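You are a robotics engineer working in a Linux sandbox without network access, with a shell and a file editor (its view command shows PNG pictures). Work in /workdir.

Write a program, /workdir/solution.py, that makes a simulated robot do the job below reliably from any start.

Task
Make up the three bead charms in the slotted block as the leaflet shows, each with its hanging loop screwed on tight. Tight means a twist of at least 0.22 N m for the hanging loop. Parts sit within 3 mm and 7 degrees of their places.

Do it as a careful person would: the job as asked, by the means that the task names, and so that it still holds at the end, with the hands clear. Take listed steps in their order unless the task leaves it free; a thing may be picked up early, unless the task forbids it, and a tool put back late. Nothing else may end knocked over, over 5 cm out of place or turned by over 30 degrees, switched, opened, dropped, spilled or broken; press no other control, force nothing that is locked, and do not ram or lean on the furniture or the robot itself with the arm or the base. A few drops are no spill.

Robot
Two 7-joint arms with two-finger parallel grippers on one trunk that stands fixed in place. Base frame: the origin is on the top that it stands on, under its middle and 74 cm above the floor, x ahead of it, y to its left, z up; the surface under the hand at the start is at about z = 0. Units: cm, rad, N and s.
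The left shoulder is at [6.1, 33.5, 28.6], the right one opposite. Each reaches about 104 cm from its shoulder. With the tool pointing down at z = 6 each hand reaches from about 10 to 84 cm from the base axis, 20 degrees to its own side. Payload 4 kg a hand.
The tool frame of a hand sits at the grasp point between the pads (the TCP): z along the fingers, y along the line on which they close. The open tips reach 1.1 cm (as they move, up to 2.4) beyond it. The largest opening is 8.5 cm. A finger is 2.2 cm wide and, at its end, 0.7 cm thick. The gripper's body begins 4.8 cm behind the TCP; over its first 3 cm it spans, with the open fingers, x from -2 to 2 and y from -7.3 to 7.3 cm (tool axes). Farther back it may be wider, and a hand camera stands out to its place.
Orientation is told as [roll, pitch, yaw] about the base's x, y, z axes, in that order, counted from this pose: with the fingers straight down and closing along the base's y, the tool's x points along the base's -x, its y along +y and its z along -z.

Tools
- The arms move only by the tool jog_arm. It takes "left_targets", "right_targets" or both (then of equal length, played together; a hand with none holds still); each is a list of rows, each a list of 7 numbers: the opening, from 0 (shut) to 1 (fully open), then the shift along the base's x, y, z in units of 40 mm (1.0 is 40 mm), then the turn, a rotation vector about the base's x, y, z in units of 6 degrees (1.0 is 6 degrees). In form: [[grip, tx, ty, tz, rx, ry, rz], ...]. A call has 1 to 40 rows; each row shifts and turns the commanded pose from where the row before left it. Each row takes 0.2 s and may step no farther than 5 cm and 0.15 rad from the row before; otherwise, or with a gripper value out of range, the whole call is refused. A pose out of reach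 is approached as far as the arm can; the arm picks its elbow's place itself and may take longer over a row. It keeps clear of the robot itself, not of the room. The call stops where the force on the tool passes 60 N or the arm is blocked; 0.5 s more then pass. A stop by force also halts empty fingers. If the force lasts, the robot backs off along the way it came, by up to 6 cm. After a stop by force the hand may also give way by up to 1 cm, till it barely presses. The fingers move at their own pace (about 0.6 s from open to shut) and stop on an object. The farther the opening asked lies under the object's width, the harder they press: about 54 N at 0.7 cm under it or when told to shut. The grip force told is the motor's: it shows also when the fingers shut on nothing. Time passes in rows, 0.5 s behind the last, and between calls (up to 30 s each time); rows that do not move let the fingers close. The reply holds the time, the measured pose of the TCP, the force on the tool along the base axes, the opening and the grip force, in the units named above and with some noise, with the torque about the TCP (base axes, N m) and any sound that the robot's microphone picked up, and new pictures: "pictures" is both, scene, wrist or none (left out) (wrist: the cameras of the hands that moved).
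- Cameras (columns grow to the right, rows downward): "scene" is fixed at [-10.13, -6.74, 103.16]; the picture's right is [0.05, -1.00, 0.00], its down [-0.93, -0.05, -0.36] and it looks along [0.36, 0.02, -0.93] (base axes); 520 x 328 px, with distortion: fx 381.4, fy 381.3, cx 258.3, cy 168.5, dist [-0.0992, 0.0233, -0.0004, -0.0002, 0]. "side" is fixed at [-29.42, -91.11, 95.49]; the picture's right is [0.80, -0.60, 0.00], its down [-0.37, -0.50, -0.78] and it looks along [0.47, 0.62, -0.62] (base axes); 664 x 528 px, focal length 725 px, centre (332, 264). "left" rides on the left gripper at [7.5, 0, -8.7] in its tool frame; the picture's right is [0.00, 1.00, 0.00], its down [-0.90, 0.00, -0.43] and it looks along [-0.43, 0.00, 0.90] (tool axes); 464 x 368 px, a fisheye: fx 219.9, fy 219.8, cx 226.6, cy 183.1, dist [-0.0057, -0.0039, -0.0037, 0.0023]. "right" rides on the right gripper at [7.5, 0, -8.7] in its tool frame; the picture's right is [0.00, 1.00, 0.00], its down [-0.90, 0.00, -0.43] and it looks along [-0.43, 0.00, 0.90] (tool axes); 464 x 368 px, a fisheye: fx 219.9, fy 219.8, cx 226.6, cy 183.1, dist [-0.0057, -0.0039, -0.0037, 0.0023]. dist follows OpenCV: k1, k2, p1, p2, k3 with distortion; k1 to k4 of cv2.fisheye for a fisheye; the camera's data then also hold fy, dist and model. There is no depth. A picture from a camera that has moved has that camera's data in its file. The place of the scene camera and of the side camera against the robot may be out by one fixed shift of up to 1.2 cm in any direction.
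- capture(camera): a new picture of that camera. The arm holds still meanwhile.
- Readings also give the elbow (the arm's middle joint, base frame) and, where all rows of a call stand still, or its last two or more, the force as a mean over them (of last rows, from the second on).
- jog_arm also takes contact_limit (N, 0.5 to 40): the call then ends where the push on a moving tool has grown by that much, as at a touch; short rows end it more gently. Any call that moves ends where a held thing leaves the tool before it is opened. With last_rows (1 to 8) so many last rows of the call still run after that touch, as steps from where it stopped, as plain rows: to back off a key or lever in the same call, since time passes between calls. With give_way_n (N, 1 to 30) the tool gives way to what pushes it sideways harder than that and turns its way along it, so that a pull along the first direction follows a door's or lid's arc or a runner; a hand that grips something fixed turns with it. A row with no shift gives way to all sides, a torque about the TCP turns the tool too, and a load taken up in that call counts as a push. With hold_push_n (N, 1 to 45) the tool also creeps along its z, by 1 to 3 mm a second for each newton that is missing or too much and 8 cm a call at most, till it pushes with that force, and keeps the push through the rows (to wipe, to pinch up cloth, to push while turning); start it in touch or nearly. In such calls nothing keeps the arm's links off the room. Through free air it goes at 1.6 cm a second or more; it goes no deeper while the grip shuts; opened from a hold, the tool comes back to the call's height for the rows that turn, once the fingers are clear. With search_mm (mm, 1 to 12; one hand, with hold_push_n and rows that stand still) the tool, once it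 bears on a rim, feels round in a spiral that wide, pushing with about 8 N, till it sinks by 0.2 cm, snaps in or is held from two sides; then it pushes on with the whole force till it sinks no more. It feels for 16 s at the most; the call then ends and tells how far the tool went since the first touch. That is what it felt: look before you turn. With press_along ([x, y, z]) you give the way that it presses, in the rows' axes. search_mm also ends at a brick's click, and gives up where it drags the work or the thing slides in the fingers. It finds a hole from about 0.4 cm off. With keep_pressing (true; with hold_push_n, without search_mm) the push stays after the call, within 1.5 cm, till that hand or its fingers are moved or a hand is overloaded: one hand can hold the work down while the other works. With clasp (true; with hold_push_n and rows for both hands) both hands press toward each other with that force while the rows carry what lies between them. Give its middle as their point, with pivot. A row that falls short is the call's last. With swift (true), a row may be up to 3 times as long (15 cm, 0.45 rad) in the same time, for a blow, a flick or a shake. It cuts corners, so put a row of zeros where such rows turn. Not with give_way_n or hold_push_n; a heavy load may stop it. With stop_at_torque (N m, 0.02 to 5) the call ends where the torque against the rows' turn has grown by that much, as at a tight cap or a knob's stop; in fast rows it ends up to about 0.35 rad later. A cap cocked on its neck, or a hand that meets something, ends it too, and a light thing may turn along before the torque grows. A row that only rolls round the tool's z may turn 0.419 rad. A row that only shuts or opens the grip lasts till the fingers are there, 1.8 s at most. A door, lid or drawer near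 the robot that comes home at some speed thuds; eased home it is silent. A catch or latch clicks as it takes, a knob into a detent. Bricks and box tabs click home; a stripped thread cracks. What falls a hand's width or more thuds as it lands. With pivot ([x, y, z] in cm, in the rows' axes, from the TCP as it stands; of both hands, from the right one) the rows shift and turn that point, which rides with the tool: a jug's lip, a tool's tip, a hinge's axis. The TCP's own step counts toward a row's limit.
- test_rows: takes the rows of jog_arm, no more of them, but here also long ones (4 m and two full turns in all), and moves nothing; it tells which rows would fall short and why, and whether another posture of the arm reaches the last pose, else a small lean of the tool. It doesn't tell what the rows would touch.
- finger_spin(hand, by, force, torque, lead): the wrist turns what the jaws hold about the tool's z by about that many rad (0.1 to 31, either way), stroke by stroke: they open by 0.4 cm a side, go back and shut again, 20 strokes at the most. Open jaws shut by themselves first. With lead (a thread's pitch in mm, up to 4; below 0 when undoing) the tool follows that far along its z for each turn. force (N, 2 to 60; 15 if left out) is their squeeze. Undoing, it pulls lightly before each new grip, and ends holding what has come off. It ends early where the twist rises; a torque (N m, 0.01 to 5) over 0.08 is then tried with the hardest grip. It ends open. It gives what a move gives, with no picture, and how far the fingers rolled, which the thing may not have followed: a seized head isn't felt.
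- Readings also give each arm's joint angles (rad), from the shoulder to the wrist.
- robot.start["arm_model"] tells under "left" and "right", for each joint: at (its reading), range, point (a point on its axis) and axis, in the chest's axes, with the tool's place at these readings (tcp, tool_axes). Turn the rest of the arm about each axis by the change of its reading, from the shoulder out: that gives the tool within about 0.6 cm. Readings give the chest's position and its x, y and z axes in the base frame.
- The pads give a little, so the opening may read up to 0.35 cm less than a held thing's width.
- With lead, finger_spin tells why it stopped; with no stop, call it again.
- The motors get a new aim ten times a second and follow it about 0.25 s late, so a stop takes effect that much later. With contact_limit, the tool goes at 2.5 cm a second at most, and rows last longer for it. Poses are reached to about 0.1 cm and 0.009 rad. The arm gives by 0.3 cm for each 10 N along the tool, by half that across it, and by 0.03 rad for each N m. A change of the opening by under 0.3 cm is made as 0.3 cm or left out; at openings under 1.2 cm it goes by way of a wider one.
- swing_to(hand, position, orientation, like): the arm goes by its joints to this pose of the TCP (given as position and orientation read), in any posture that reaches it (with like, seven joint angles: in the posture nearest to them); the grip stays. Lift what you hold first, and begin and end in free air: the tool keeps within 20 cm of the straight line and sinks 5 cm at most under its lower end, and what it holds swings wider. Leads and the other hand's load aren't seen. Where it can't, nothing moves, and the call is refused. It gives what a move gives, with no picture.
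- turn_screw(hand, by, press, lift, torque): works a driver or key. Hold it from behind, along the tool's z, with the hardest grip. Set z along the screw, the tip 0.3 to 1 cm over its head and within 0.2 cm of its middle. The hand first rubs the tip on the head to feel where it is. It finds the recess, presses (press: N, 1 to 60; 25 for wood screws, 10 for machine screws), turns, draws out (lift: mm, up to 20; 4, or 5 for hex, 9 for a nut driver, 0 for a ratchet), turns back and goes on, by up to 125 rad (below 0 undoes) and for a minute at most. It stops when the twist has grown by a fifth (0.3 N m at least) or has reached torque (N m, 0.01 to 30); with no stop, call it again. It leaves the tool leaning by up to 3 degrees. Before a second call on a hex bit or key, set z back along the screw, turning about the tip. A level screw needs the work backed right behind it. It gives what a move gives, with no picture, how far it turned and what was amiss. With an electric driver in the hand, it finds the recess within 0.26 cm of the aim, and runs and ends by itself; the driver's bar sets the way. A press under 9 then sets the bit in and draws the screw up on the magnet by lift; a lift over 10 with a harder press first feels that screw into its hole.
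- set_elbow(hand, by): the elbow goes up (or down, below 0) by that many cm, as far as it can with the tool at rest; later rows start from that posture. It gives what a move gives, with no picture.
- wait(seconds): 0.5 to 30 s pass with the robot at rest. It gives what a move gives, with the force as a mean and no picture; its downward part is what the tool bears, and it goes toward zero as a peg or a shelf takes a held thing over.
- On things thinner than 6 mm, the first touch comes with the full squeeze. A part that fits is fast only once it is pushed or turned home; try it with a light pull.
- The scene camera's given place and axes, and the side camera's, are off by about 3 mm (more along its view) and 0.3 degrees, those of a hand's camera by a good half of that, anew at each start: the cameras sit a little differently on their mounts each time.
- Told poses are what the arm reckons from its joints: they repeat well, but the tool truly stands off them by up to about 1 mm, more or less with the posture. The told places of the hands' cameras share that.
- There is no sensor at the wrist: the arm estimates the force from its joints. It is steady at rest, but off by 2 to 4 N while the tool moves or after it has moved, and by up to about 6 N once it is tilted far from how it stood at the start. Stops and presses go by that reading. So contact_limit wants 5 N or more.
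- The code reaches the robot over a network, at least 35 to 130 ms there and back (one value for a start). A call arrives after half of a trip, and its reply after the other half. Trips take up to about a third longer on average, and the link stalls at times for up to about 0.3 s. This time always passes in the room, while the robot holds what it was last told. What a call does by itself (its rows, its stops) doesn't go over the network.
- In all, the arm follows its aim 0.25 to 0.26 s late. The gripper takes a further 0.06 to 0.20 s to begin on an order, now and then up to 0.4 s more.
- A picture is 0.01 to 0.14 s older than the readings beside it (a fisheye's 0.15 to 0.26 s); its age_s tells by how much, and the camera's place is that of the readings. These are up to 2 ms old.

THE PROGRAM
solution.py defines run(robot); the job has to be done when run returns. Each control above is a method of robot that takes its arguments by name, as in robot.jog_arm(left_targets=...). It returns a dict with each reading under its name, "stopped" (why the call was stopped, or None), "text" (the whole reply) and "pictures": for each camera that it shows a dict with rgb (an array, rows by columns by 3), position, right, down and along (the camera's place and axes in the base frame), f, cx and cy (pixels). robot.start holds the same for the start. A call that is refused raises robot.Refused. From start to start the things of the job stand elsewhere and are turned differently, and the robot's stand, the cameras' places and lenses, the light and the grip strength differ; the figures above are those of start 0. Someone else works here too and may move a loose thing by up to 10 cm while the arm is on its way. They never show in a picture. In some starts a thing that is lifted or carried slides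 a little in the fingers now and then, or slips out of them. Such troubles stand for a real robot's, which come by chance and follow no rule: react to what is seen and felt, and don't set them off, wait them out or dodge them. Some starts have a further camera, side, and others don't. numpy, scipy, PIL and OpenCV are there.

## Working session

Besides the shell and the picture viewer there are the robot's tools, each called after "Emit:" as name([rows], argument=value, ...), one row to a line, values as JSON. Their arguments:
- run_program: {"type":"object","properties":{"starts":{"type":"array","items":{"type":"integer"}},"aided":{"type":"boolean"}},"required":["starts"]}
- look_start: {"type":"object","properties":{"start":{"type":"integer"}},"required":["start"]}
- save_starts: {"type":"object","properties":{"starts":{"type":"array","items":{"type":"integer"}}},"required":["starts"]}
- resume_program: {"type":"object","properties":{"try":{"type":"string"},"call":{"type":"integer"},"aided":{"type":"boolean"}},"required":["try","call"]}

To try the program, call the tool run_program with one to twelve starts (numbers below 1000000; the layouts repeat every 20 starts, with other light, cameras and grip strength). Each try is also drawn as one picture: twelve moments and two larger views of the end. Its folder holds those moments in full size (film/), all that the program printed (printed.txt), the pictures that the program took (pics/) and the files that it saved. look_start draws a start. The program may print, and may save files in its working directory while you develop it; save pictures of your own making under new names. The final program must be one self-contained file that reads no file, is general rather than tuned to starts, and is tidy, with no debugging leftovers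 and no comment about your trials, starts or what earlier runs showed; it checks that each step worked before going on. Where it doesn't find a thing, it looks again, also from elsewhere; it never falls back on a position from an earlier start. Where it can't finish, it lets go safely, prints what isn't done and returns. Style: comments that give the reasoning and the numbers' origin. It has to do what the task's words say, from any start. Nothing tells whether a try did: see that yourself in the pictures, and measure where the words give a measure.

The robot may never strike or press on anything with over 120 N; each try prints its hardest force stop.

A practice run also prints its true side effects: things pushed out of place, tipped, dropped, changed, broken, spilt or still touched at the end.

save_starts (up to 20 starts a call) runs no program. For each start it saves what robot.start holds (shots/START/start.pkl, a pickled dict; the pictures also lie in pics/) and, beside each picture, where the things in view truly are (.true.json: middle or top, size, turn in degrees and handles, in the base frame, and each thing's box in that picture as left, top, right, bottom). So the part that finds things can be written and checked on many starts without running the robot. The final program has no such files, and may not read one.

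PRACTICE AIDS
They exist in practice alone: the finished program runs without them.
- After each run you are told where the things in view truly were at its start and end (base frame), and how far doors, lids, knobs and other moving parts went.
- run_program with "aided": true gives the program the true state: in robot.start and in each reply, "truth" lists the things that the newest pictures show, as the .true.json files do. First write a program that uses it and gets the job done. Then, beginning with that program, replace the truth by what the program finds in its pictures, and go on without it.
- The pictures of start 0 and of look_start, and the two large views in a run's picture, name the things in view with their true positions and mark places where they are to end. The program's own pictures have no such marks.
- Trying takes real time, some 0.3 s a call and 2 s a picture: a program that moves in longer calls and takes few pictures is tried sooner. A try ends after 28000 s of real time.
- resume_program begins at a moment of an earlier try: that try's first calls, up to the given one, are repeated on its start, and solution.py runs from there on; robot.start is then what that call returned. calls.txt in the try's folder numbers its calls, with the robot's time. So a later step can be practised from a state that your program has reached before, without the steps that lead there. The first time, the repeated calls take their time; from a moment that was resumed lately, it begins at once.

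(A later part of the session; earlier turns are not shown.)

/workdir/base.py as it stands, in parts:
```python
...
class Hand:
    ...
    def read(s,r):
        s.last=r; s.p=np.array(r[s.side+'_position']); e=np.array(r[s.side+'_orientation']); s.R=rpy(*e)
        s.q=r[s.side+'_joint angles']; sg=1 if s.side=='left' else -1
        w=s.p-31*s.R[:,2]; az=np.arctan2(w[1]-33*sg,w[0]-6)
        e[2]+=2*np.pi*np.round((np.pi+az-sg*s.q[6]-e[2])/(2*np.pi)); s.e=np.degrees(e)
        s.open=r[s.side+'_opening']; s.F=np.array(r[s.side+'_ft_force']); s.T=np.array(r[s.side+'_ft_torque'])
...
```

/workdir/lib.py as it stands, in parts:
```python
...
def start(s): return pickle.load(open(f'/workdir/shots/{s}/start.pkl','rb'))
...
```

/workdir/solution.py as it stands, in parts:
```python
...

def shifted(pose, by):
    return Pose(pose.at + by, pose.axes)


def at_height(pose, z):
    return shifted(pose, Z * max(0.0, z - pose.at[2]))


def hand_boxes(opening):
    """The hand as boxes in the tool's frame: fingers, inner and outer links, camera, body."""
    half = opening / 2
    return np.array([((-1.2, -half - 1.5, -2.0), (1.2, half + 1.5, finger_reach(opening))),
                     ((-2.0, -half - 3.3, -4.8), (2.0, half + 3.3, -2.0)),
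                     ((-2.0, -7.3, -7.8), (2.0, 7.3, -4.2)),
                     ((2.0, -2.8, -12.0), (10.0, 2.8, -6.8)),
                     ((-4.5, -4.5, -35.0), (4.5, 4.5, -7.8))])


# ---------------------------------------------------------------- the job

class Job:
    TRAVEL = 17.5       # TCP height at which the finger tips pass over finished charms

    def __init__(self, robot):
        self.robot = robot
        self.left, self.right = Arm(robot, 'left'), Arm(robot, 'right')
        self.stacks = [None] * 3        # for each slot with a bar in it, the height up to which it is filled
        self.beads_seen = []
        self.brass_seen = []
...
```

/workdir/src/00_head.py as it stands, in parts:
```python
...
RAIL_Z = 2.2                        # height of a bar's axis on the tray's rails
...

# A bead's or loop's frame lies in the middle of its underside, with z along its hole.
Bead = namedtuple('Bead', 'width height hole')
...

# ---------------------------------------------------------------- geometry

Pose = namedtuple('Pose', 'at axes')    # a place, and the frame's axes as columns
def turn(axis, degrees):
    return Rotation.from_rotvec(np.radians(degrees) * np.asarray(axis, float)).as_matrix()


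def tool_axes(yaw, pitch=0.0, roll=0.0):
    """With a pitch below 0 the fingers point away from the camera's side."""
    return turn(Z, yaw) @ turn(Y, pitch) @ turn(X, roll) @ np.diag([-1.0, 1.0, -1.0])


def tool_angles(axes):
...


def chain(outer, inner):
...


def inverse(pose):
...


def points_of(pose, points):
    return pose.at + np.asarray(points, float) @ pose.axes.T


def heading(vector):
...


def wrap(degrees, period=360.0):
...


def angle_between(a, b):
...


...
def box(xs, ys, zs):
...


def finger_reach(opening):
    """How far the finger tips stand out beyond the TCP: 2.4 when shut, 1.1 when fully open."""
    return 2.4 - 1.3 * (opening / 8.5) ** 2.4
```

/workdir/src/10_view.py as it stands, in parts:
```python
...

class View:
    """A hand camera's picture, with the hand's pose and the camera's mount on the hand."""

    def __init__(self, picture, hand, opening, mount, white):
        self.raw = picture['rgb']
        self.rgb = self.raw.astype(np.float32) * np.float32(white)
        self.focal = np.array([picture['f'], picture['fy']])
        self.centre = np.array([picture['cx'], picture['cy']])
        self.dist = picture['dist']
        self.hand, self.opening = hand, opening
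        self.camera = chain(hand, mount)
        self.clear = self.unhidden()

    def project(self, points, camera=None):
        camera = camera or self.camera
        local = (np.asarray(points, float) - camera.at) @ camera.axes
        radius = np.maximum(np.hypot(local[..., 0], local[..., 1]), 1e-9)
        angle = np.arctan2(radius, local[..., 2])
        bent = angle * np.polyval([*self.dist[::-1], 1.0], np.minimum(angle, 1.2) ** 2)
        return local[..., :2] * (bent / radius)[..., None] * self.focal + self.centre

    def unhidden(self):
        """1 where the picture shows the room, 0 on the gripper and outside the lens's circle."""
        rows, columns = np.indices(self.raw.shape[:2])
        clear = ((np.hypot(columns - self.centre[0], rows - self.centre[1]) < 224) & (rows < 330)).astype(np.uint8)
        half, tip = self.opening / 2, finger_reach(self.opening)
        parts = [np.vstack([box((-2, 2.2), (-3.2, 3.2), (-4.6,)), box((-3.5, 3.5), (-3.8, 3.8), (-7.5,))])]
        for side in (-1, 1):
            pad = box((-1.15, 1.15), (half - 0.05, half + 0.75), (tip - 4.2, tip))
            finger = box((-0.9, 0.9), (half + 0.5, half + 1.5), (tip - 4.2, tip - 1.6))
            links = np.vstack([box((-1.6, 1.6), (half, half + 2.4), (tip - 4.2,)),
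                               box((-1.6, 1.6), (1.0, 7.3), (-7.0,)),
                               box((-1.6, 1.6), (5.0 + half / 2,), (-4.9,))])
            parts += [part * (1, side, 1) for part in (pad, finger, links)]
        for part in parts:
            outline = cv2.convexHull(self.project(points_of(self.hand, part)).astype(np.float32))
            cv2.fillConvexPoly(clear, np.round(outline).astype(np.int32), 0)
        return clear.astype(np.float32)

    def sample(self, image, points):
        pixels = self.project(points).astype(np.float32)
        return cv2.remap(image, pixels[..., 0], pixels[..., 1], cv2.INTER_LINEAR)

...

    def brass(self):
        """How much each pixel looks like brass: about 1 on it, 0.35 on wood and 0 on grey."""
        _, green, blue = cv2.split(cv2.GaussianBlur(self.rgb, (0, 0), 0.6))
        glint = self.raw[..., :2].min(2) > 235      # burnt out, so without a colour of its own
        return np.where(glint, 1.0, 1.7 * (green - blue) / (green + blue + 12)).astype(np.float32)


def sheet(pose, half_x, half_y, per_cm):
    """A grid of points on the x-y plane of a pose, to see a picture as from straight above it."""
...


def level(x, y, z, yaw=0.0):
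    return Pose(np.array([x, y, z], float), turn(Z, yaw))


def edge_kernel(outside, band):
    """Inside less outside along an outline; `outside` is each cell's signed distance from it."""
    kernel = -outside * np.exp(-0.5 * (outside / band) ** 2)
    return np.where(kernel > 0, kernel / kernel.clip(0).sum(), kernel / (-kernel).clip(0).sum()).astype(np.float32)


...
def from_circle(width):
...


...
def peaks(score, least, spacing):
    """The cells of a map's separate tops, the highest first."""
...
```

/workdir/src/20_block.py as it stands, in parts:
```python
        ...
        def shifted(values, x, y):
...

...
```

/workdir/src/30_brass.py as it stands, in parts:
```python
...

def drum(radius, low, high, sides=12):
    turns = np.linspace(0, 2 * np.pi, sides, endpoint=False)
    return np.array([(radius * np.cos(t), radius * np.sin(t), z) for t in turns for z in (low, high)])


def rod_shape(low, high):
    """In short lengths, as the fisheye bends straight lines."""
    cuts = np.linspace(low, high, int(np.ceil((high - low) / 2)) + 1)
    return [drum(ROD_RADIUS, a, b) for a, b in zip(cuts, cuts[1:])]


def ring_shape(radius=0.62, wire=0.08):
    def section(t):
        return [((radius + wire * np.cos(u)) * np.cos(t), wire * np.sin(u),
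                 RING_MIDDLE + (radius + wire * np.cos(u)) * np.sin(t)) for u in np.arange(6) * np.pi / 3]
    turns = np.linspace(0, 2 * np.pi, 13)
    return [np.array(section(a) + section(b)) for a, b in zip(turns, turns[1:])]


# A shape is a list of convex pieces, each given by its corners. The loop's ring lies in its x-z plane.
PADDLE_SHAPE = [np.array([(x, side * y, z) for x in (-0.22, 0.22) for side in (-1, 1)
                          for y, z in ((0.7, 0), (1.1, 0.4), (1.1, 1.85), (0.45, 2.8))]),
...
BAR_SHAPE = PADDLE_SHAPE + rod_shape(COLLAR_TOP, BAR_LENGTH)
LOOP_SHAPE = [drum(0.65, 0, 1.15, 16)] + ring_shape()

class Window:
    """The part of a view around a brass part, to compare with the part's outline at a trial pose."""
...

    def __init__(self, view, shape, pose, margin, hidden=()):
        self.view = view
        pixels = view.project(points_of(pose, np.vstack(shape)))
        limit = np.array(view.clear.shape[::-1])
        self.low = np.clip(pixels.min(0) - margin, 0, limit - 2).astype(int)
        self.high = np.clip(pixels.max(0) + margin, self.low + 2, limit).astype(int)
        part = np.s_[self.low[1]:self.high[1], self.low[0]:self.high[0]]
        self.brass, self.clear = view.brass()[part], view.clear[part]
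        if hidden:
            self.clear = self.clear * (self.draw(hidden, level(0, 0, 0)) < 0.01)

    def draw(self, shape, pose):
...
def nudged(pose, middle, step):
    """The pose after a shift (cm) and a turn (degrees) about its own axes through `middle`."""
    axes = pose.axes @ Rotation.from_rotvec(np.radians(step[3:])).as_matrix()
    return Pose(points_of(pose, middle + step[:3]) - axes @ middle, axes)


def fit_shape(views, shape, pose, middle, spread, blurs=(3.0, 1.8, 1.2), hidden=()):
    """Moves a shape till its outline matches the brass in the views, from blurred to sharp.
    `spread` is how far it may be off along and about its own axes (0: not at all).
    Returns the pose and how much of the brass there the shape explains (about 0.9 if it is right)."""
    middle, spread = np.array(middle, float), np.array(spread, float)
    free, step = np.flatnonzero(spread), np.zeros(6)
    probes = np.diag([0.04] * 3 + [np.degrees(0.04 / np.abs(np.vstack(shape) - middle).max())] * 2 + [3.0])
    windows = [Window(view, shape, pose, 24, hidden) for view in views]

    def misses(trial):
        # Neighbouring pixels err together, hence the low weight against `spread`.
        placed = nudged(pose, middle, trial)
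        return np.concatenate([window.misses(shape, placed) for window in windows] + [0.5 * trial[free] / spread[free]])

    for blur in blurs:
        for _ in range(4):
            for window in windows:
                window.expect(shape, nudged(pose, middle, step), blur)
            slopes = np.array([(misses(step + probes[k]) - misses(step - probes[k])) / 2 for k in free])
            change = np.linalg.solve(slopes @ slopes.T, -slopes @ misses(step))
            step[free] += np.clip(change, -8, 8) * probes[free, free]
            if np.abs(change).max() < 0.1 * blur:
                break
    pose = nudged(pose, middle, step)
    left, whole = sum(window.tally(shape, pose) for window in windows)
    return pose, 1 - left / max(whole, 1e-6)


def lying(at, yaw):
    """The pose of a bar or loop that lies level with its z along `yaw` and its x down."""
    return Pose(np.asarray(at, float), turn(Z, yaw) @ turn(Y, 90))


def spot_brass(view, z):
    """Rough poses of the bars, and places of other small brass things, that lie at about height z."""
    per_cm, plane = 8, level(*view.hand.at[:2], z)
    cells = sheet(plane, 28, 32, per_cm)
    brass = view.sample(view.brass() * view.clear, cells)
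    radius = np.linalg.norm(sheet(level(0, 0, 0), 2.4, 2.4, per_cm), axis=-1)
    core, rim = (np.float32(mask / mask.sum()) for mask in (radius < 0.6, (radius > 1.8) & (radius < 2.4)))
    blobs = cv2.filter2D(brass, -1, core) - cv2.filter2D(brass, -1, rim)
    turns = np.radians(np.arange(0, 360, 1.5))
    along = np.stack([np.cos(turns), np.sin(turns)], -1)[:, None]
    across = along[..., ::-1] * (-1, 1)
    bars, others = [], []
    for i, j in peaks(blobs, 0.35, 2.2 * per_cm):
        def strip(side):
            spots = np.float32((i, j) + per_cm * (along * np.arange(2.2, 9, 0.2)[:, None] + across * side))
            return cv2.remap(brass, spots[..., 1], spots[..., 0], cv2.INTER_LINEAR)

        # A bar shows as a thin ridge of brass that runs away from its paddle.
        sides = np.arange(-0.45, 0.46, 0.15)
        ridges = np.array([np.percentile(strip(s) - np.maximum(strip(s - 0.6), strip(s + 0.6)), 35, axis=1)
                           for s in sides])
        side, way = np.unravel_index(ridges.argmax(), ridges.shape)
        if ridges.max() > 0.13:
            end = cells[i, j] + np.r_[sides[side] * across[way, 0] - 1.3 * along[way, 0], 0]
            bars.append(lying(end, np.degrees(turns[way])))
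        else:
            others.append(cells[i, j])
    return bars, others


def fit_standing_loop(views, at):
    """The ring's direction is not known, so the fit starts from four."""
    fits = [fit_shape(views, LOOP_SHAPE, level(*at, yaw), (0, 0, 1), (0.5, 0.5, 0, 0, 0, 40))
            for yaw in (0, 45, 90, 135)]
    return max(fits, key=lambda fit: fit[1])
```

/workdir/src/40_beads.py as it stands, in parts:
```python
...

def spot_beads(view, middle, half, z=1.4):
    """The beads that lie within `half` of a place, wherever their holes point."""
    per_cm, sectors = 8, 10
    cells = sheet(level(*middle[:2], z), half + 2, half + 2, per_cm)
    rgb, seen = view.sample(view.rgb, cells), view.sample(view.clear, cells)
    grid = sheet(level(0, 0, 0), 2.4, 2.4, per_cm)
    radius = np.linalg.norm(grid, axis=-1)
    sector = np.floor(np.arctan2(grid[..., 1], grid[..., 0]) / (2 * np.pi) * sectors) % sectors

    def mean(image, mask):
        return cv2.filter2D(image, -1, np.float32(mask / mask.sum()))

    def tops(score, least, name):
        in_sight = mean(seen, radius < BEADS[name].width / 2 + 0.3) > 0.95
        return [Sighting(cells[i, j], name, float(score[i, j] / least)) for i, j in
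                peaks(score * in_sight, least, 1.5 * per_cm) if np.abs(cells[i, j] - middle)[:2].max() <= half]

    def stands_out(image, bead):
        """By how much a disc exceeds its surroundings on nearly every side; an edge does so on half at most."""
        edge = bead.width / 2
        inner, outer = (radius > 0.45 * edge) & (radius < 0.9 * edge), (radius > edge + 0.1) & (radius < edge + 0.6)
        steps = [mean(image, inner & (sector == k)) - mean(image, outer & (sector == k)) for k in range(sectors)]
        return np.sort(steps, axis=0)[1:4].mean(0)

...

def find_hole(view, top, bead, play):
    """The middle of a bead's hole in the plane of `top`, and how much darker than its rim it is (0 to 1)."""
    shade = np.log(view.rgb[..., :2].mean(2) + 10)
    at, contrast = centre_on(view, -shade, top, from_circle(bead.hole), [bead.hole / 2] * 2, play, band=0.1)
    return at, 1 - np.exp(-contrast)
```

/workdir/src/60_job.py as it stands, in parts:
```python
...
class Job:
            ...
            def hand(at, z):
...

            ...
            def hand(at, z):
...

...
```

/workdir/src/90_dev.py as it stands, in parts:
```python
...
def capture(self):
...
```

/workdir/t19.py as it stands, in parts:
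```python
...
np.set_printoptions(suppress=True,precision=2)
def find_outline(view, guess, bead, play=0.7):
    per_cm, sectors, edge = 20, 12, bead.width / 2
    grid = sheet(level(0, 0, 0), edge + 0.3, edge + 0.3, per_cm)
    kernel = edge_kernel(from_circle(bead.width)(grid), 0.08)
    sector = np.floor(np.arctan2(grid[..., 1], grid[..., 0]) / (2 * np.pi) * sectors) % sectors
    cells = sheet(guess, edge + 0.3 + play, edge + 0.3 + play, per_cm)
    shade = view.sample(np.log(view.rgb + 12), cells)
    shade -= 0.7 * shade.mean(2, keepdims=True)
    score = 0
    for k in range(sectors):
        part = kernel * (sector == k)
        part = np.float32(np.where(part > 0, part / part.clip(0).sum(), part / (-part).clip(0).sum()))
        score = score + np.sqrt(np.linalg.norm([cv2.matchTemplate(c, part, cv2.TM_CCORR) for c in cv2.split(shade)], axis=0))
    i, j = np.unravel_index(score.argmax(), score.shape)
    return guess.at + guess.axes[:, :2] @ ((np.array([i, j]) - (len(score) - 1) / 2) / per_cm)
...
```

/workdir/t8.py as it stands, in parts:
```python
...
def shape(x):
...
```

View /workdir/v/a.png

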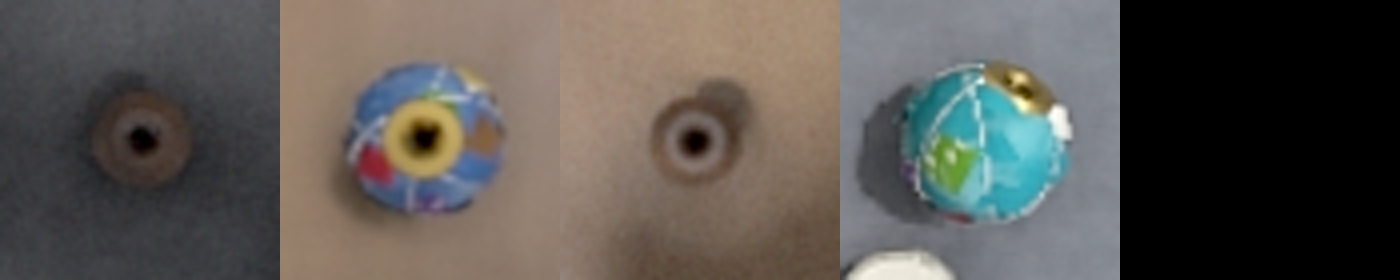

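```bash
cd /workdir && cp -r src src_old && python3 - <<'E'
import re
p='src/00_head.py'; s=open(p).read()
a=s.index('# A bead\'s or loop\'s frame'); b=s.index('# ---------------------------------------------------------------- geometry')
s=s[:a]+'''# A bead's frame lies in its middle and a loop's in the middle of its barrel, with z along the hole.
Part = namedtuple('Part', 'width height hole')
BIG, DARK, SPACER, LOOP = Part(2.7, 2.5, 0.7), Part(1.6, 1.4, 0.55), Part(2.2, 0.9, 0.55), Part(1.4, 1.2, 0.35)
# For each big bead: its range of hues, the saturation that sets it off from the bluish mat or the
# orange wood, and the least share of its outline that has this colour (the rest is flecks and eyelet).
COLOURS = {'orange': (10, 35, 0.66, 0.35), 'yellow': (39, 65, 0.58, 0.45), 'teal': (150, 198, 0.30, 0.13),
           'blue': (203, 245, 0.33, 0.11), 'purple': (255, 305, 0.28, 0.16), 'pink': (315, 358, 0.24, 0.20)}
PARTS = {'dark': DARK, 'spacer': SPACER, 'loop': LOOP, **{colour: BIG for colour in COLOURS}}
THREAD_TURN = 6 * 360               # from where a loop takes on the rod to where it is home

# The leaflet's steps 2 to 7, each for slots 1, 2 and 3.
STEPS = (('bar', 'bar', 'bar'), ('dark', 'dark', 'dark'), ('pink', 'yellow', 'teal'),
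         ('spacer', 'spacer', 'spacer'), ('blue', 'purple', 'orange'), ('loop', 'loop', 'loop'))


class Setback(Exception):
    """A try that did not work; the step can be begun again."""


class Slipped(Setback):
    """What the hand held has left it."""


class Trouble(Exception):
    """A step that cannot be done."""


'''+s[b:]
s=s.replace('''def points_of(pose, points):''','''def shifted(pose, by):
    return Pose(pose.at + by, pose.axes)


def at_height(pose, z):
    """The pose, raised to z if it is lower."""
    return shifted(pose, Z * max(0.0, z - pose.at[2]))


def level(x, y, z, yaw=0.0):
    return Pose(np.array([x, y, z], float), turn(Z, yaw))


def pointing(at, axis):
    """A pose with its z along an axis and its y level."""
    return Pose(np.asarray(at, float), turn(Z, heading(axis)) @ turn(Y, angle_between(Z, axis)))


def between(a, b, share):
    rotation = Rotation.from_matrix(b.axes @ a.axes.T).as_rotvec()
    return Pose(a.at + share * (b.at - a.at), Rotation.from_rotvec(share * rotation).as_matrix() @ a.axes)


def degrees_apart(a, b):
    return np.degrees(Rotation.from_matrix(a.axes @ b.axes.T).magnitude())


def points_of(pose, points):''')
s=s.replace('''def finger_reach(opening):''','''def drum(radius, low, high, sides=12):
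    turns = np.linspace(0, 2 * np.pi, sides, endpoint=False)
    return np.array([(radius * np.cos(t), radius * np.sin(t), z) for t in turns for z in (low, high)])


def finger_reach(opening):''')
open(p,'w').write(s)

p='src/10_view.py'; s=open(p).read()
a=s.index('        self.hand, self.opening = hand'); b=s.index('    def project')
s=s[:a]+'''        self.hand, self.camera = hand, chain(hand, mount)
        # 1 where the picture shows the table; 0 outside the lens's circle and on what hides it.
        rows, columns = np.indices(self.raw.shape[:2])
        self.clear = np.float32((np.hypot(columns - self.centre[0], rows - self.centre[1]) < 224) & (rows < 330))
        self.hide(gripper_shape(opening), hand)

'''+s[b:]
a=s.index('    def unhidden'); b=s.index('    def sample')
s=s[:a]+'''    def hide(self, shape, pose):
        for piece in shape:
            outline = cv2.convexHull(self.project(points_of(pose, piece)).astype(np.float32))
            cv2.fillConvexPoly(self.clear, np.round(outline).astype(np.int32), 0)

'''+s[b:]
s=s.replace('''class View:''','''def gripper_shape(opening):
    """The gripper as its own camera sees it. A shape is a list of convex pieces, each given by its corners."""
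    half, tip = opening / 2, finger_reach(opening)
    body = np.vstack([box((-2, 2.2), (-3.2, 3.2), (-4.6,)), box((-3.5, 3.5), (-3.8, 3.8), (-7.5,))])
    pad = box((-1.15, 1.15), (half - 0.05, half + 0.75), (tip - 4.2, tip))
    finger = box((-0.9, 0.9), (half + 0.5, half + 1.5), (tip - 4.2, tip - 1.6))
    links = np.vstack([box((-1.6, 1.6), (half, half + 2.4), (tip - 4.2,)), box((-1.6, 1.6), (1.0, 7.3), (-7.0,)),
                       box((-1.6, 1.6), (5.0 + half / 2,), (-4.9,))])
    return [body] + [piece * (1, side, 1) for piece in (pad, finger, links) for side in (-1, 1)]


class View:''')
s=s.replace('''    def brass(self):''','''    def colours(self):
        """The log of red, green and blue, with shadows counting for less than changes of colour."""
        shade = np.log(self.rgb + 12)
        return shade - 0.7 * shade.mean(2, keepdims=True)

    def brass(self):''')
s=s.replace('''def level(x, y, z, yaw=0.0):
    return Pose(np.array([x, y, z], float), turn(Z, yaw))


''','')
s=s.replace('''    kernel = -outside * np.exp(-0.5 * (outside / band) ** 2)
    return np.where(''','''    return balanced(-outside * np.exp(-0.5 * (outside / band) ** 2))


def balanced(kernel):
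    return np.where(''')
s+='''def unevenness(view, cells):
    """How far the ground at these points is from being all of one colour: over 0.15 if something lies there."""
    pixels = view.sample(cv2.GaussianBlur(view.colours(), (0, 0), 1.0), cells).reshape(-1, 3)
    return float(np.percentile(np.linalg.norm(pixels - np.median(pixels, axis=0), axis=1), 96))


def has_risen(before, after, place):
    """Whether what was at a place has gone up with the hand between two views, rather than stayed."""
    cells = sheet(level(*place), 1.3, 1.3, 15)
    seen = before.sample(before.colours(), cells)
    stayed, rose = (np.abs(after.sample(after.colours(), cells + lift) - seen).mean()
                    for lift in (0, after.hand.at - before.hand.at))
    return rose < stayed


'''
open(p,'w').write(s)

p='src/30_brass.py'; s=open(p).read()
a=s.index('def drum('); b=s.index('def rod_shape'); s=s[:a]+s[b:]
s=s.replace("def ring_shape(radius=0.62, wire=0.08):","def ring_shape(middle=1.25, radius=0.62, wire=0.08):").replace("RING_MIDDLE +","middle +")
s=s.replace("# A shape is a list of convex pieces, each given by its corners. The loop's ring lies in its x-z plane.\n","")
s=s.replace("LOOP_SHAPE = [drum(0.65, 0, 1.15, 16)] + ring_shape()","LOOP_SHAPE = [drum(0.65, -0.6, 0.55, 16)] + ring_shape()        # the ring lies in the x-z plane")
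s=s.replace("def __init__(self, view, shape, pose, margin, hidden=()):","def __init__(self, view, shape, pose, margin):")
s=s.replace('''        if hidden:
            self.clear = self.clear * (self.draw(hidden, level(0, 0, 0)) < 0.01)
''','')
s=s.replace(", blurs=(3.0, 1.8, 1.2), hidden=()):","):").replace("Window(view, shape, pose, 24, hidden)","Window(view, shape, pose, 24)").replace("for blur in blurs:","for blur in (3.0, 1.8, 1.2):")
a=s.index('def lying('); b=s.index('    brass = view.sample(view.brass()')
s=s[:a]+'''def spot_brass(view, middle, half):
    """Rough poses of the lying bars, and of other small brass things, within `half` of a place."""
    per_cm = 8
    cells = sheet(level(*middle[:2], 1.5), half + 9, half + 9, per_cm)
'''+s[b:]
s=s.replace("    for i, j in peaks(blobs, 0.35, 2.2 * per_cm):","    for i, j in peaks(blobs * (np.abs(cells - middle)[..., :2].max(2) < half), 0.35, 2.2 * per_cm):")
s=s.replace("bars.append(lying(end, np.degrees(turns[way])))","bars.append(pointing(end, np.r_[along[way, 0], 0]))")
s=s.replace("others.append(cells[i, j])","others.append(level(*cells[i, j]))")
a=s.index('def fit_standing_loop')
s=s[:a]+'''def fit_bar(views, guess):
    """A lying bar's pose from two views, whether it is on the rails, on the table or askew."""
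    starts = [on_sight_line(views[0], guess, z) for z in (0.5, RAIL_Z)]
    return max((fit_shape(views, BAR_SHAPE, start, (0, 0, 4), (1, 0.5, 0.7, 5, 8, 0)) for start in starts),
               key=lambda fit: fit[1])


def on_sight_line(view, pose, z):
    """The pose at height z that the view shows in the same place."""
    sight = pose.at - view.camera.at
    return shifted(pose, sight * (z - pose.at[2]) / sight[2])


def fit_loop(views, guess):
    """A loop's pose from two views. Neither its ring's direction nor whether it stands is known."""
    at = on_sight_line(views[0], guess, 1.0).at
    standing = [fit_shape(views, LOOP_SHAPE, level(*at, yaw), (0, 0, 0.4), (0.5, 0.5, 0.4, 0, 0, 40))
                for yaw in (0, 45, 90, 135)]
    lying = [fit_shape(views, LOOP_SHAPE, pointing(at, turn(Z, yaw) @ X), (0, 0, 0.4), (0.4, 0.5, 0.5, 30, 10, 60))
             for yaw in range(0, 360, 45)]
    return max(standing + lying, key=lambda fit: fit[1])


'''
open(p,'w').write(s)

p='src/40_beads.py'; s=open(p).read()
s=s.replace('BEADS[','PARTS[').replace("def spot_beads(view, middle, half, z=1.4):","def spot_beads(view, middle, half):")
s=s.replace("sheet(level(*middle[:2], z), half + 2","sheet(level(*middle[:2], 1.3), half + 2")
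s=s.replace('''    sector = np.floor(np.arctan2(grid[..., 1], grid[..., 0]) / (2 * np.pi) * sectors) % sectors
''','')
s=s.replace("    per_cm, sectors = 8, 10\n","    per_cm = 8\n")
s=s.replace("steps = [mean(image, inner & (sector == k)) - mean(image, outer & (sector == k)) for k in range(sectors)]","steps = [mean(image, inner & sector) - mean(image, outer & sector) for sector in sectors(grid, 10)]")
s=s.replace('''def spot_beads(''','''def sectors(grid, count):
    """Masks that cut a grid about its middle like a cake."""
    number = np.floor(np.arctan2(grid[..., 1], grid[..., 0]) / (2 * np.pi) * count) % count
    return [number == k for k in range(count)]


def spot_beads(''')
s=s.replace('''def find_hole(''','''def find_outline(view, guess, bead, play=0.7):
    """The middle of a bead's round outline in the plane of `guess`. The root makes every side count,
    so that a hard shadow on one side does not draw the outline away."""
    per_cm, half = 20, bead.width / 2 + 0.3
    grid = sheet(level(0, 0, 0), half, half, per_cm)
    kernel = edge_kernel(from_circle(bead.width)(grid), 0.08)
    channels = cv2.split(view.sample(view.colours(), sheet(guess, half + play, half + play, per_cm)))
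    score = sum(np.sqrt(np.linalg.norm([cv2.matchTemplate(channel, balanced(kernel * sector), cv2.TM_CCORR)
                                        for channel in channels], axis=0)) for sector in sectors(grid, 12))
    shift = (np.array(np.unravel_index(score.argmax(), score.shape)) - (len(score) - 1) / 2) / per_cm
    return guess.at + guess.axes[:, :2] @ shift


def find_hole(''')
s+='''def find_axis(view, middle, bead):
    """The direction of a bead's hole, if its mouth is turned to the camera, and the mouth's contrast."""
    sight = (view.camera.at - middle) / np.linalg.norm(view.camera.at - middle)
    face = pointing(middle + 0.45 * bead.height * sight, sight)
    hole, contrast = find_hole(view, face, bead, 0.36 * bead.width)
    aside = (hole - face.at) / (bead.height / 2)
    return aside + sight * np.sqrt(max(0.0, 1 - aside @ aside)), contrast


'''
open(p,'w').write(s)
E
cat > src/50_arm.py <<'E'
# ---------------------------------------------------------------- the arms

def hand_boxes(opening):
    """The hand as boxes in the tool's frame: fingers, inner and outer links, camera, body, wrist."""
    half = opening / 2
    return np.array([((-1.1, -half - 1.5, -2.0), (1.1, half + 1.5, finger_reach(opening))),
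                     ((-2.0, -half - 3.3, -4.8), (2.0, half + 3.3, -2.0)),
                     ((-2.0, -7.3, -7.8), (2.0, 7.3, -4.2)),
                     ((2.0, -2.8, -12.0), (10.0, 2.8, -6.8)),
                     ((-3.8, -3.8, -14.0), (3.8, 3.8, -7.8)),
                     ((-4.7, -4.7, -35.0), (4.7, 4.7, -14.0))])


def tip_height(pose, opening):
    """The height of the finger tips' lowest corner."""
    return points_of(pose, box((-1.1, 1.1), (0,), (finger_reach(opening),)))[:, 2].min()


class Arm:
    """One arm with its hand and camera. The lengths are those of robot.start['arm_model']."""
    UPPER, FORE, HAND = 42.1, 31.4, 31.0
    SPAN = (25.6, 68.0)         # from the shoulder to the wrist, between a folded and a nearly straight elbow

    def __init__(self, robot, side):
        self.robot, self.side = robot, side
        self.sign = 1 if side == 'left' else -1
        self.shoulder = np.array([6.0, 33.0 * self.sign, 28.6])
        self.home = Pose(np.array([30.0, 46.0 * self.sign, 22.0]), tool_axes(180))
        self.held = None        # the pose in the hand of the part that it holds
        self.take(robot.start)
        self.asked = min(self.opening, 8.5)
        picture = robot.start['pictures'][side]
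        axes = Rotation.from_matrix(np.array([picture[k] for k in ('right', 'down', 'along')]).T).as_matrix()
        self.mount = chain(inverse(self.pose), Pose(np.array(picture['position']), axes))
        self.white = np.ones(3)
        self.block = None       # as this arm measures it: each arm errs in its own way

    def take(self, reply):
        """Takes in the readings of a reply."""
        roll, pitch, yaw = np.degrees(reply[self.side + '_orientation'])
        self.pose = Pose(np.array(reply[self.side + '_position']), tool_axes(yaw, pitch, roll))
        self.opening = reply[self.side + '_opening']
        self.twist = reply[self.side + '_ft_torque'][2]
        if self.held and self.opening < 0.18:       # half of the thinnest part
            self.held = None
            raise Slipped('it slipped out of the fingers')
        return reply

    def wrist(self, pose):
        return pose.at - self.HAND * pose.axes[:, 2] - self.shoulder

    def posture(self, pose):
        """The joint angles for a pose with the elbow straight up, where it is clear of the mast and the table."""
        wrist = self.wrist(pose)
        cosine = (wrist @ wrist - self.UPPER ** 2 - self.FORE ** 2) / (2 * self.UPPER * self.FORE)
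        bend = np.arccos(np.clip(cosine, -1, 1))
        lean = angle_between(Z, wrist) - heading((self.UPPER + self.FORE * np.cos(bend), self.FORE * np.sin(bend)))
        forearm = turn(Z, heading(wrist)) @ turn(Y, lean + np.degrees(bend))
        roll, droop, twist = Rotation.from_matrix(forearm.T @ pose.axes @ turn(Z, 180)).as_euler('ZYZ', degrees=True)
        if abs(roll) > 135:
            roll, droop, twist = wrap(roll + 180), -droop, wrap(twist + 180)
        return np.array([-self.sign * heading(wrist), lean, 0, np.degrees(bend), self.sign * roll, droop, self.sign * twist])

    def reaches(self, pose):
        return self.SPAN[0] <= np.linalg.norm(self.wrist(pose)) <= self.SPAN[1] and abs(self.posture(pose)[5]) < 110

    def easy_yaw(self, place):
        """The yaw at which an upright hand has its last joint in the middle: camera away from the shoulder."""
        return 180 + heading(place - self.shoulder)

    def rows_through(self, poses, step):
        """Rows along straight lines from here through the poses, of `step` cm and 8 degrees at most."""
        rows, last = [], self.pose
        for pose in poses:
            shift = pose.at - last.at
            rotation = Rotation.from_matrix(pose.axes @ last.axes.T).as_rotvec(degrees=True)
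            count = int(max(1, np.ceil(np.linalg.norm(shift) / step), np.ceil(np.linalg.norm(rotation) / 8)))
            rows += [[*(shift / 4 / count), *(rotation / 6 / count)]] * count
            last = pose
        return rows

    def send(self, rows, **options):
        """Plays rows of shifts and turns, up to a stop."""
        for first in range(0, len(rows), 40):
            targets = [[float(self.asked / 8.5), *map(float, row)] for row in rows[first:first + 40]]
            reply = self.take(self.robot.jog_arm(**{self.side + '_targets': targets}, pictures='none', **options))
            if reply['stopped'] or 'out of reach' in reply['text']:
                break

    def off(self, pose):
        """How far the hand is from a pose, with a degree counting as 0.1 cm."""
        return max(np.linalg.norm(pose.at - self.pose.at), degrees_apart(pose, self.pose) / 10)

    def go(self, *poses, step=3.0):
        """Moves through free air."""
        if len(poses) > 1 or self.off(poses[0]) > 0.3:
            self.send(self.rows_through(poses, step))
        if 0.6 < self.off(poses[-1]) < 3:
            self.send(self.rows_through(poses[-1:], 0.5), contact_limit=12)
        if self.off(poses[-1]) > 0.6:
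            raise Setback(f'the {self.side} arm did not get to {poses[-1].at.round(1)}')

    def settle(self, pose):
        """Moves through free air, and takes out the 0.1 cm by which a move falls short."""
        self.go(pose)
        for _ in range(3):
            if self.off(pose) > 0.03:
                self.send(self.rows_through([pose], 1.0))

    def feel(self, pose, limit=8.0, step=0.25):
        """Moves slowly to a pose. Returns False if something was met on the way."""
        for _ in range(2):      # the force is only estimated, so one stop may be a false one
            self.send(self.rows_through([pose], step), contact_limit=limit)
            if np.linalg.norm(pose.at - self.pose.at) < 0.15:
                return True
            limit *= 0.7
        return False

    def rise(self, by):
        self.send(self.rows_through([shifted(self.pose, by * Z)], 1.5))

    def roll(self, degrees, pace, **options):
        """Turns about the upright, `pace` degrees in a row. Returns how far the hand went round."""
        count, before = int(np.ceil(abs(degrees) / pace)), tool_angles(self.pose.axes)[0]
        self.send([[0, 0, 0, 0, 0, degrees / 6 / count]] * count, **options)
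        return degrees / 2 + wrap(tool_angles(self.pose.axes)[0] - before - degrees / 2)

    def jaws(self, opening):
        """Opens or shuts the jaws, and returns the opening at which they stand."""
        self.asked, self.held = opening, None
        self.send([[0] * 6])
        return self.opening

    def look(self):
        self.send([[0] * 6] * 2)        # a picture is up to 0.26 s old, so the hand has to have been at rest
        picture = self.robot.capture(camera=self.side)['pictures'][self.side]
        return View(picture, self.pose, self.opening, self.mount, self.white)

    def swing(self, pose):
        """Crosses free air by the joints, and arrives with the elbow up. Along straight lines the
        elbow would drift, and in time wind the shoulder up to its end."""
        like = np.radians(np.clip(self.posture(pose), -160, 160))
        try:
            self.take(self.robot.swing_to(hand=self.side, position=pose.at.tolist(), like=like.tolist(),
                                          orientation=np.radians(tool_angles(pose.axes)[::-1]).tolist()))
        except self.robot.Refused:
            pass        # nothing has moved, and the straight line is left
        self.go(pose)


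E
```

```text
(no output)
```

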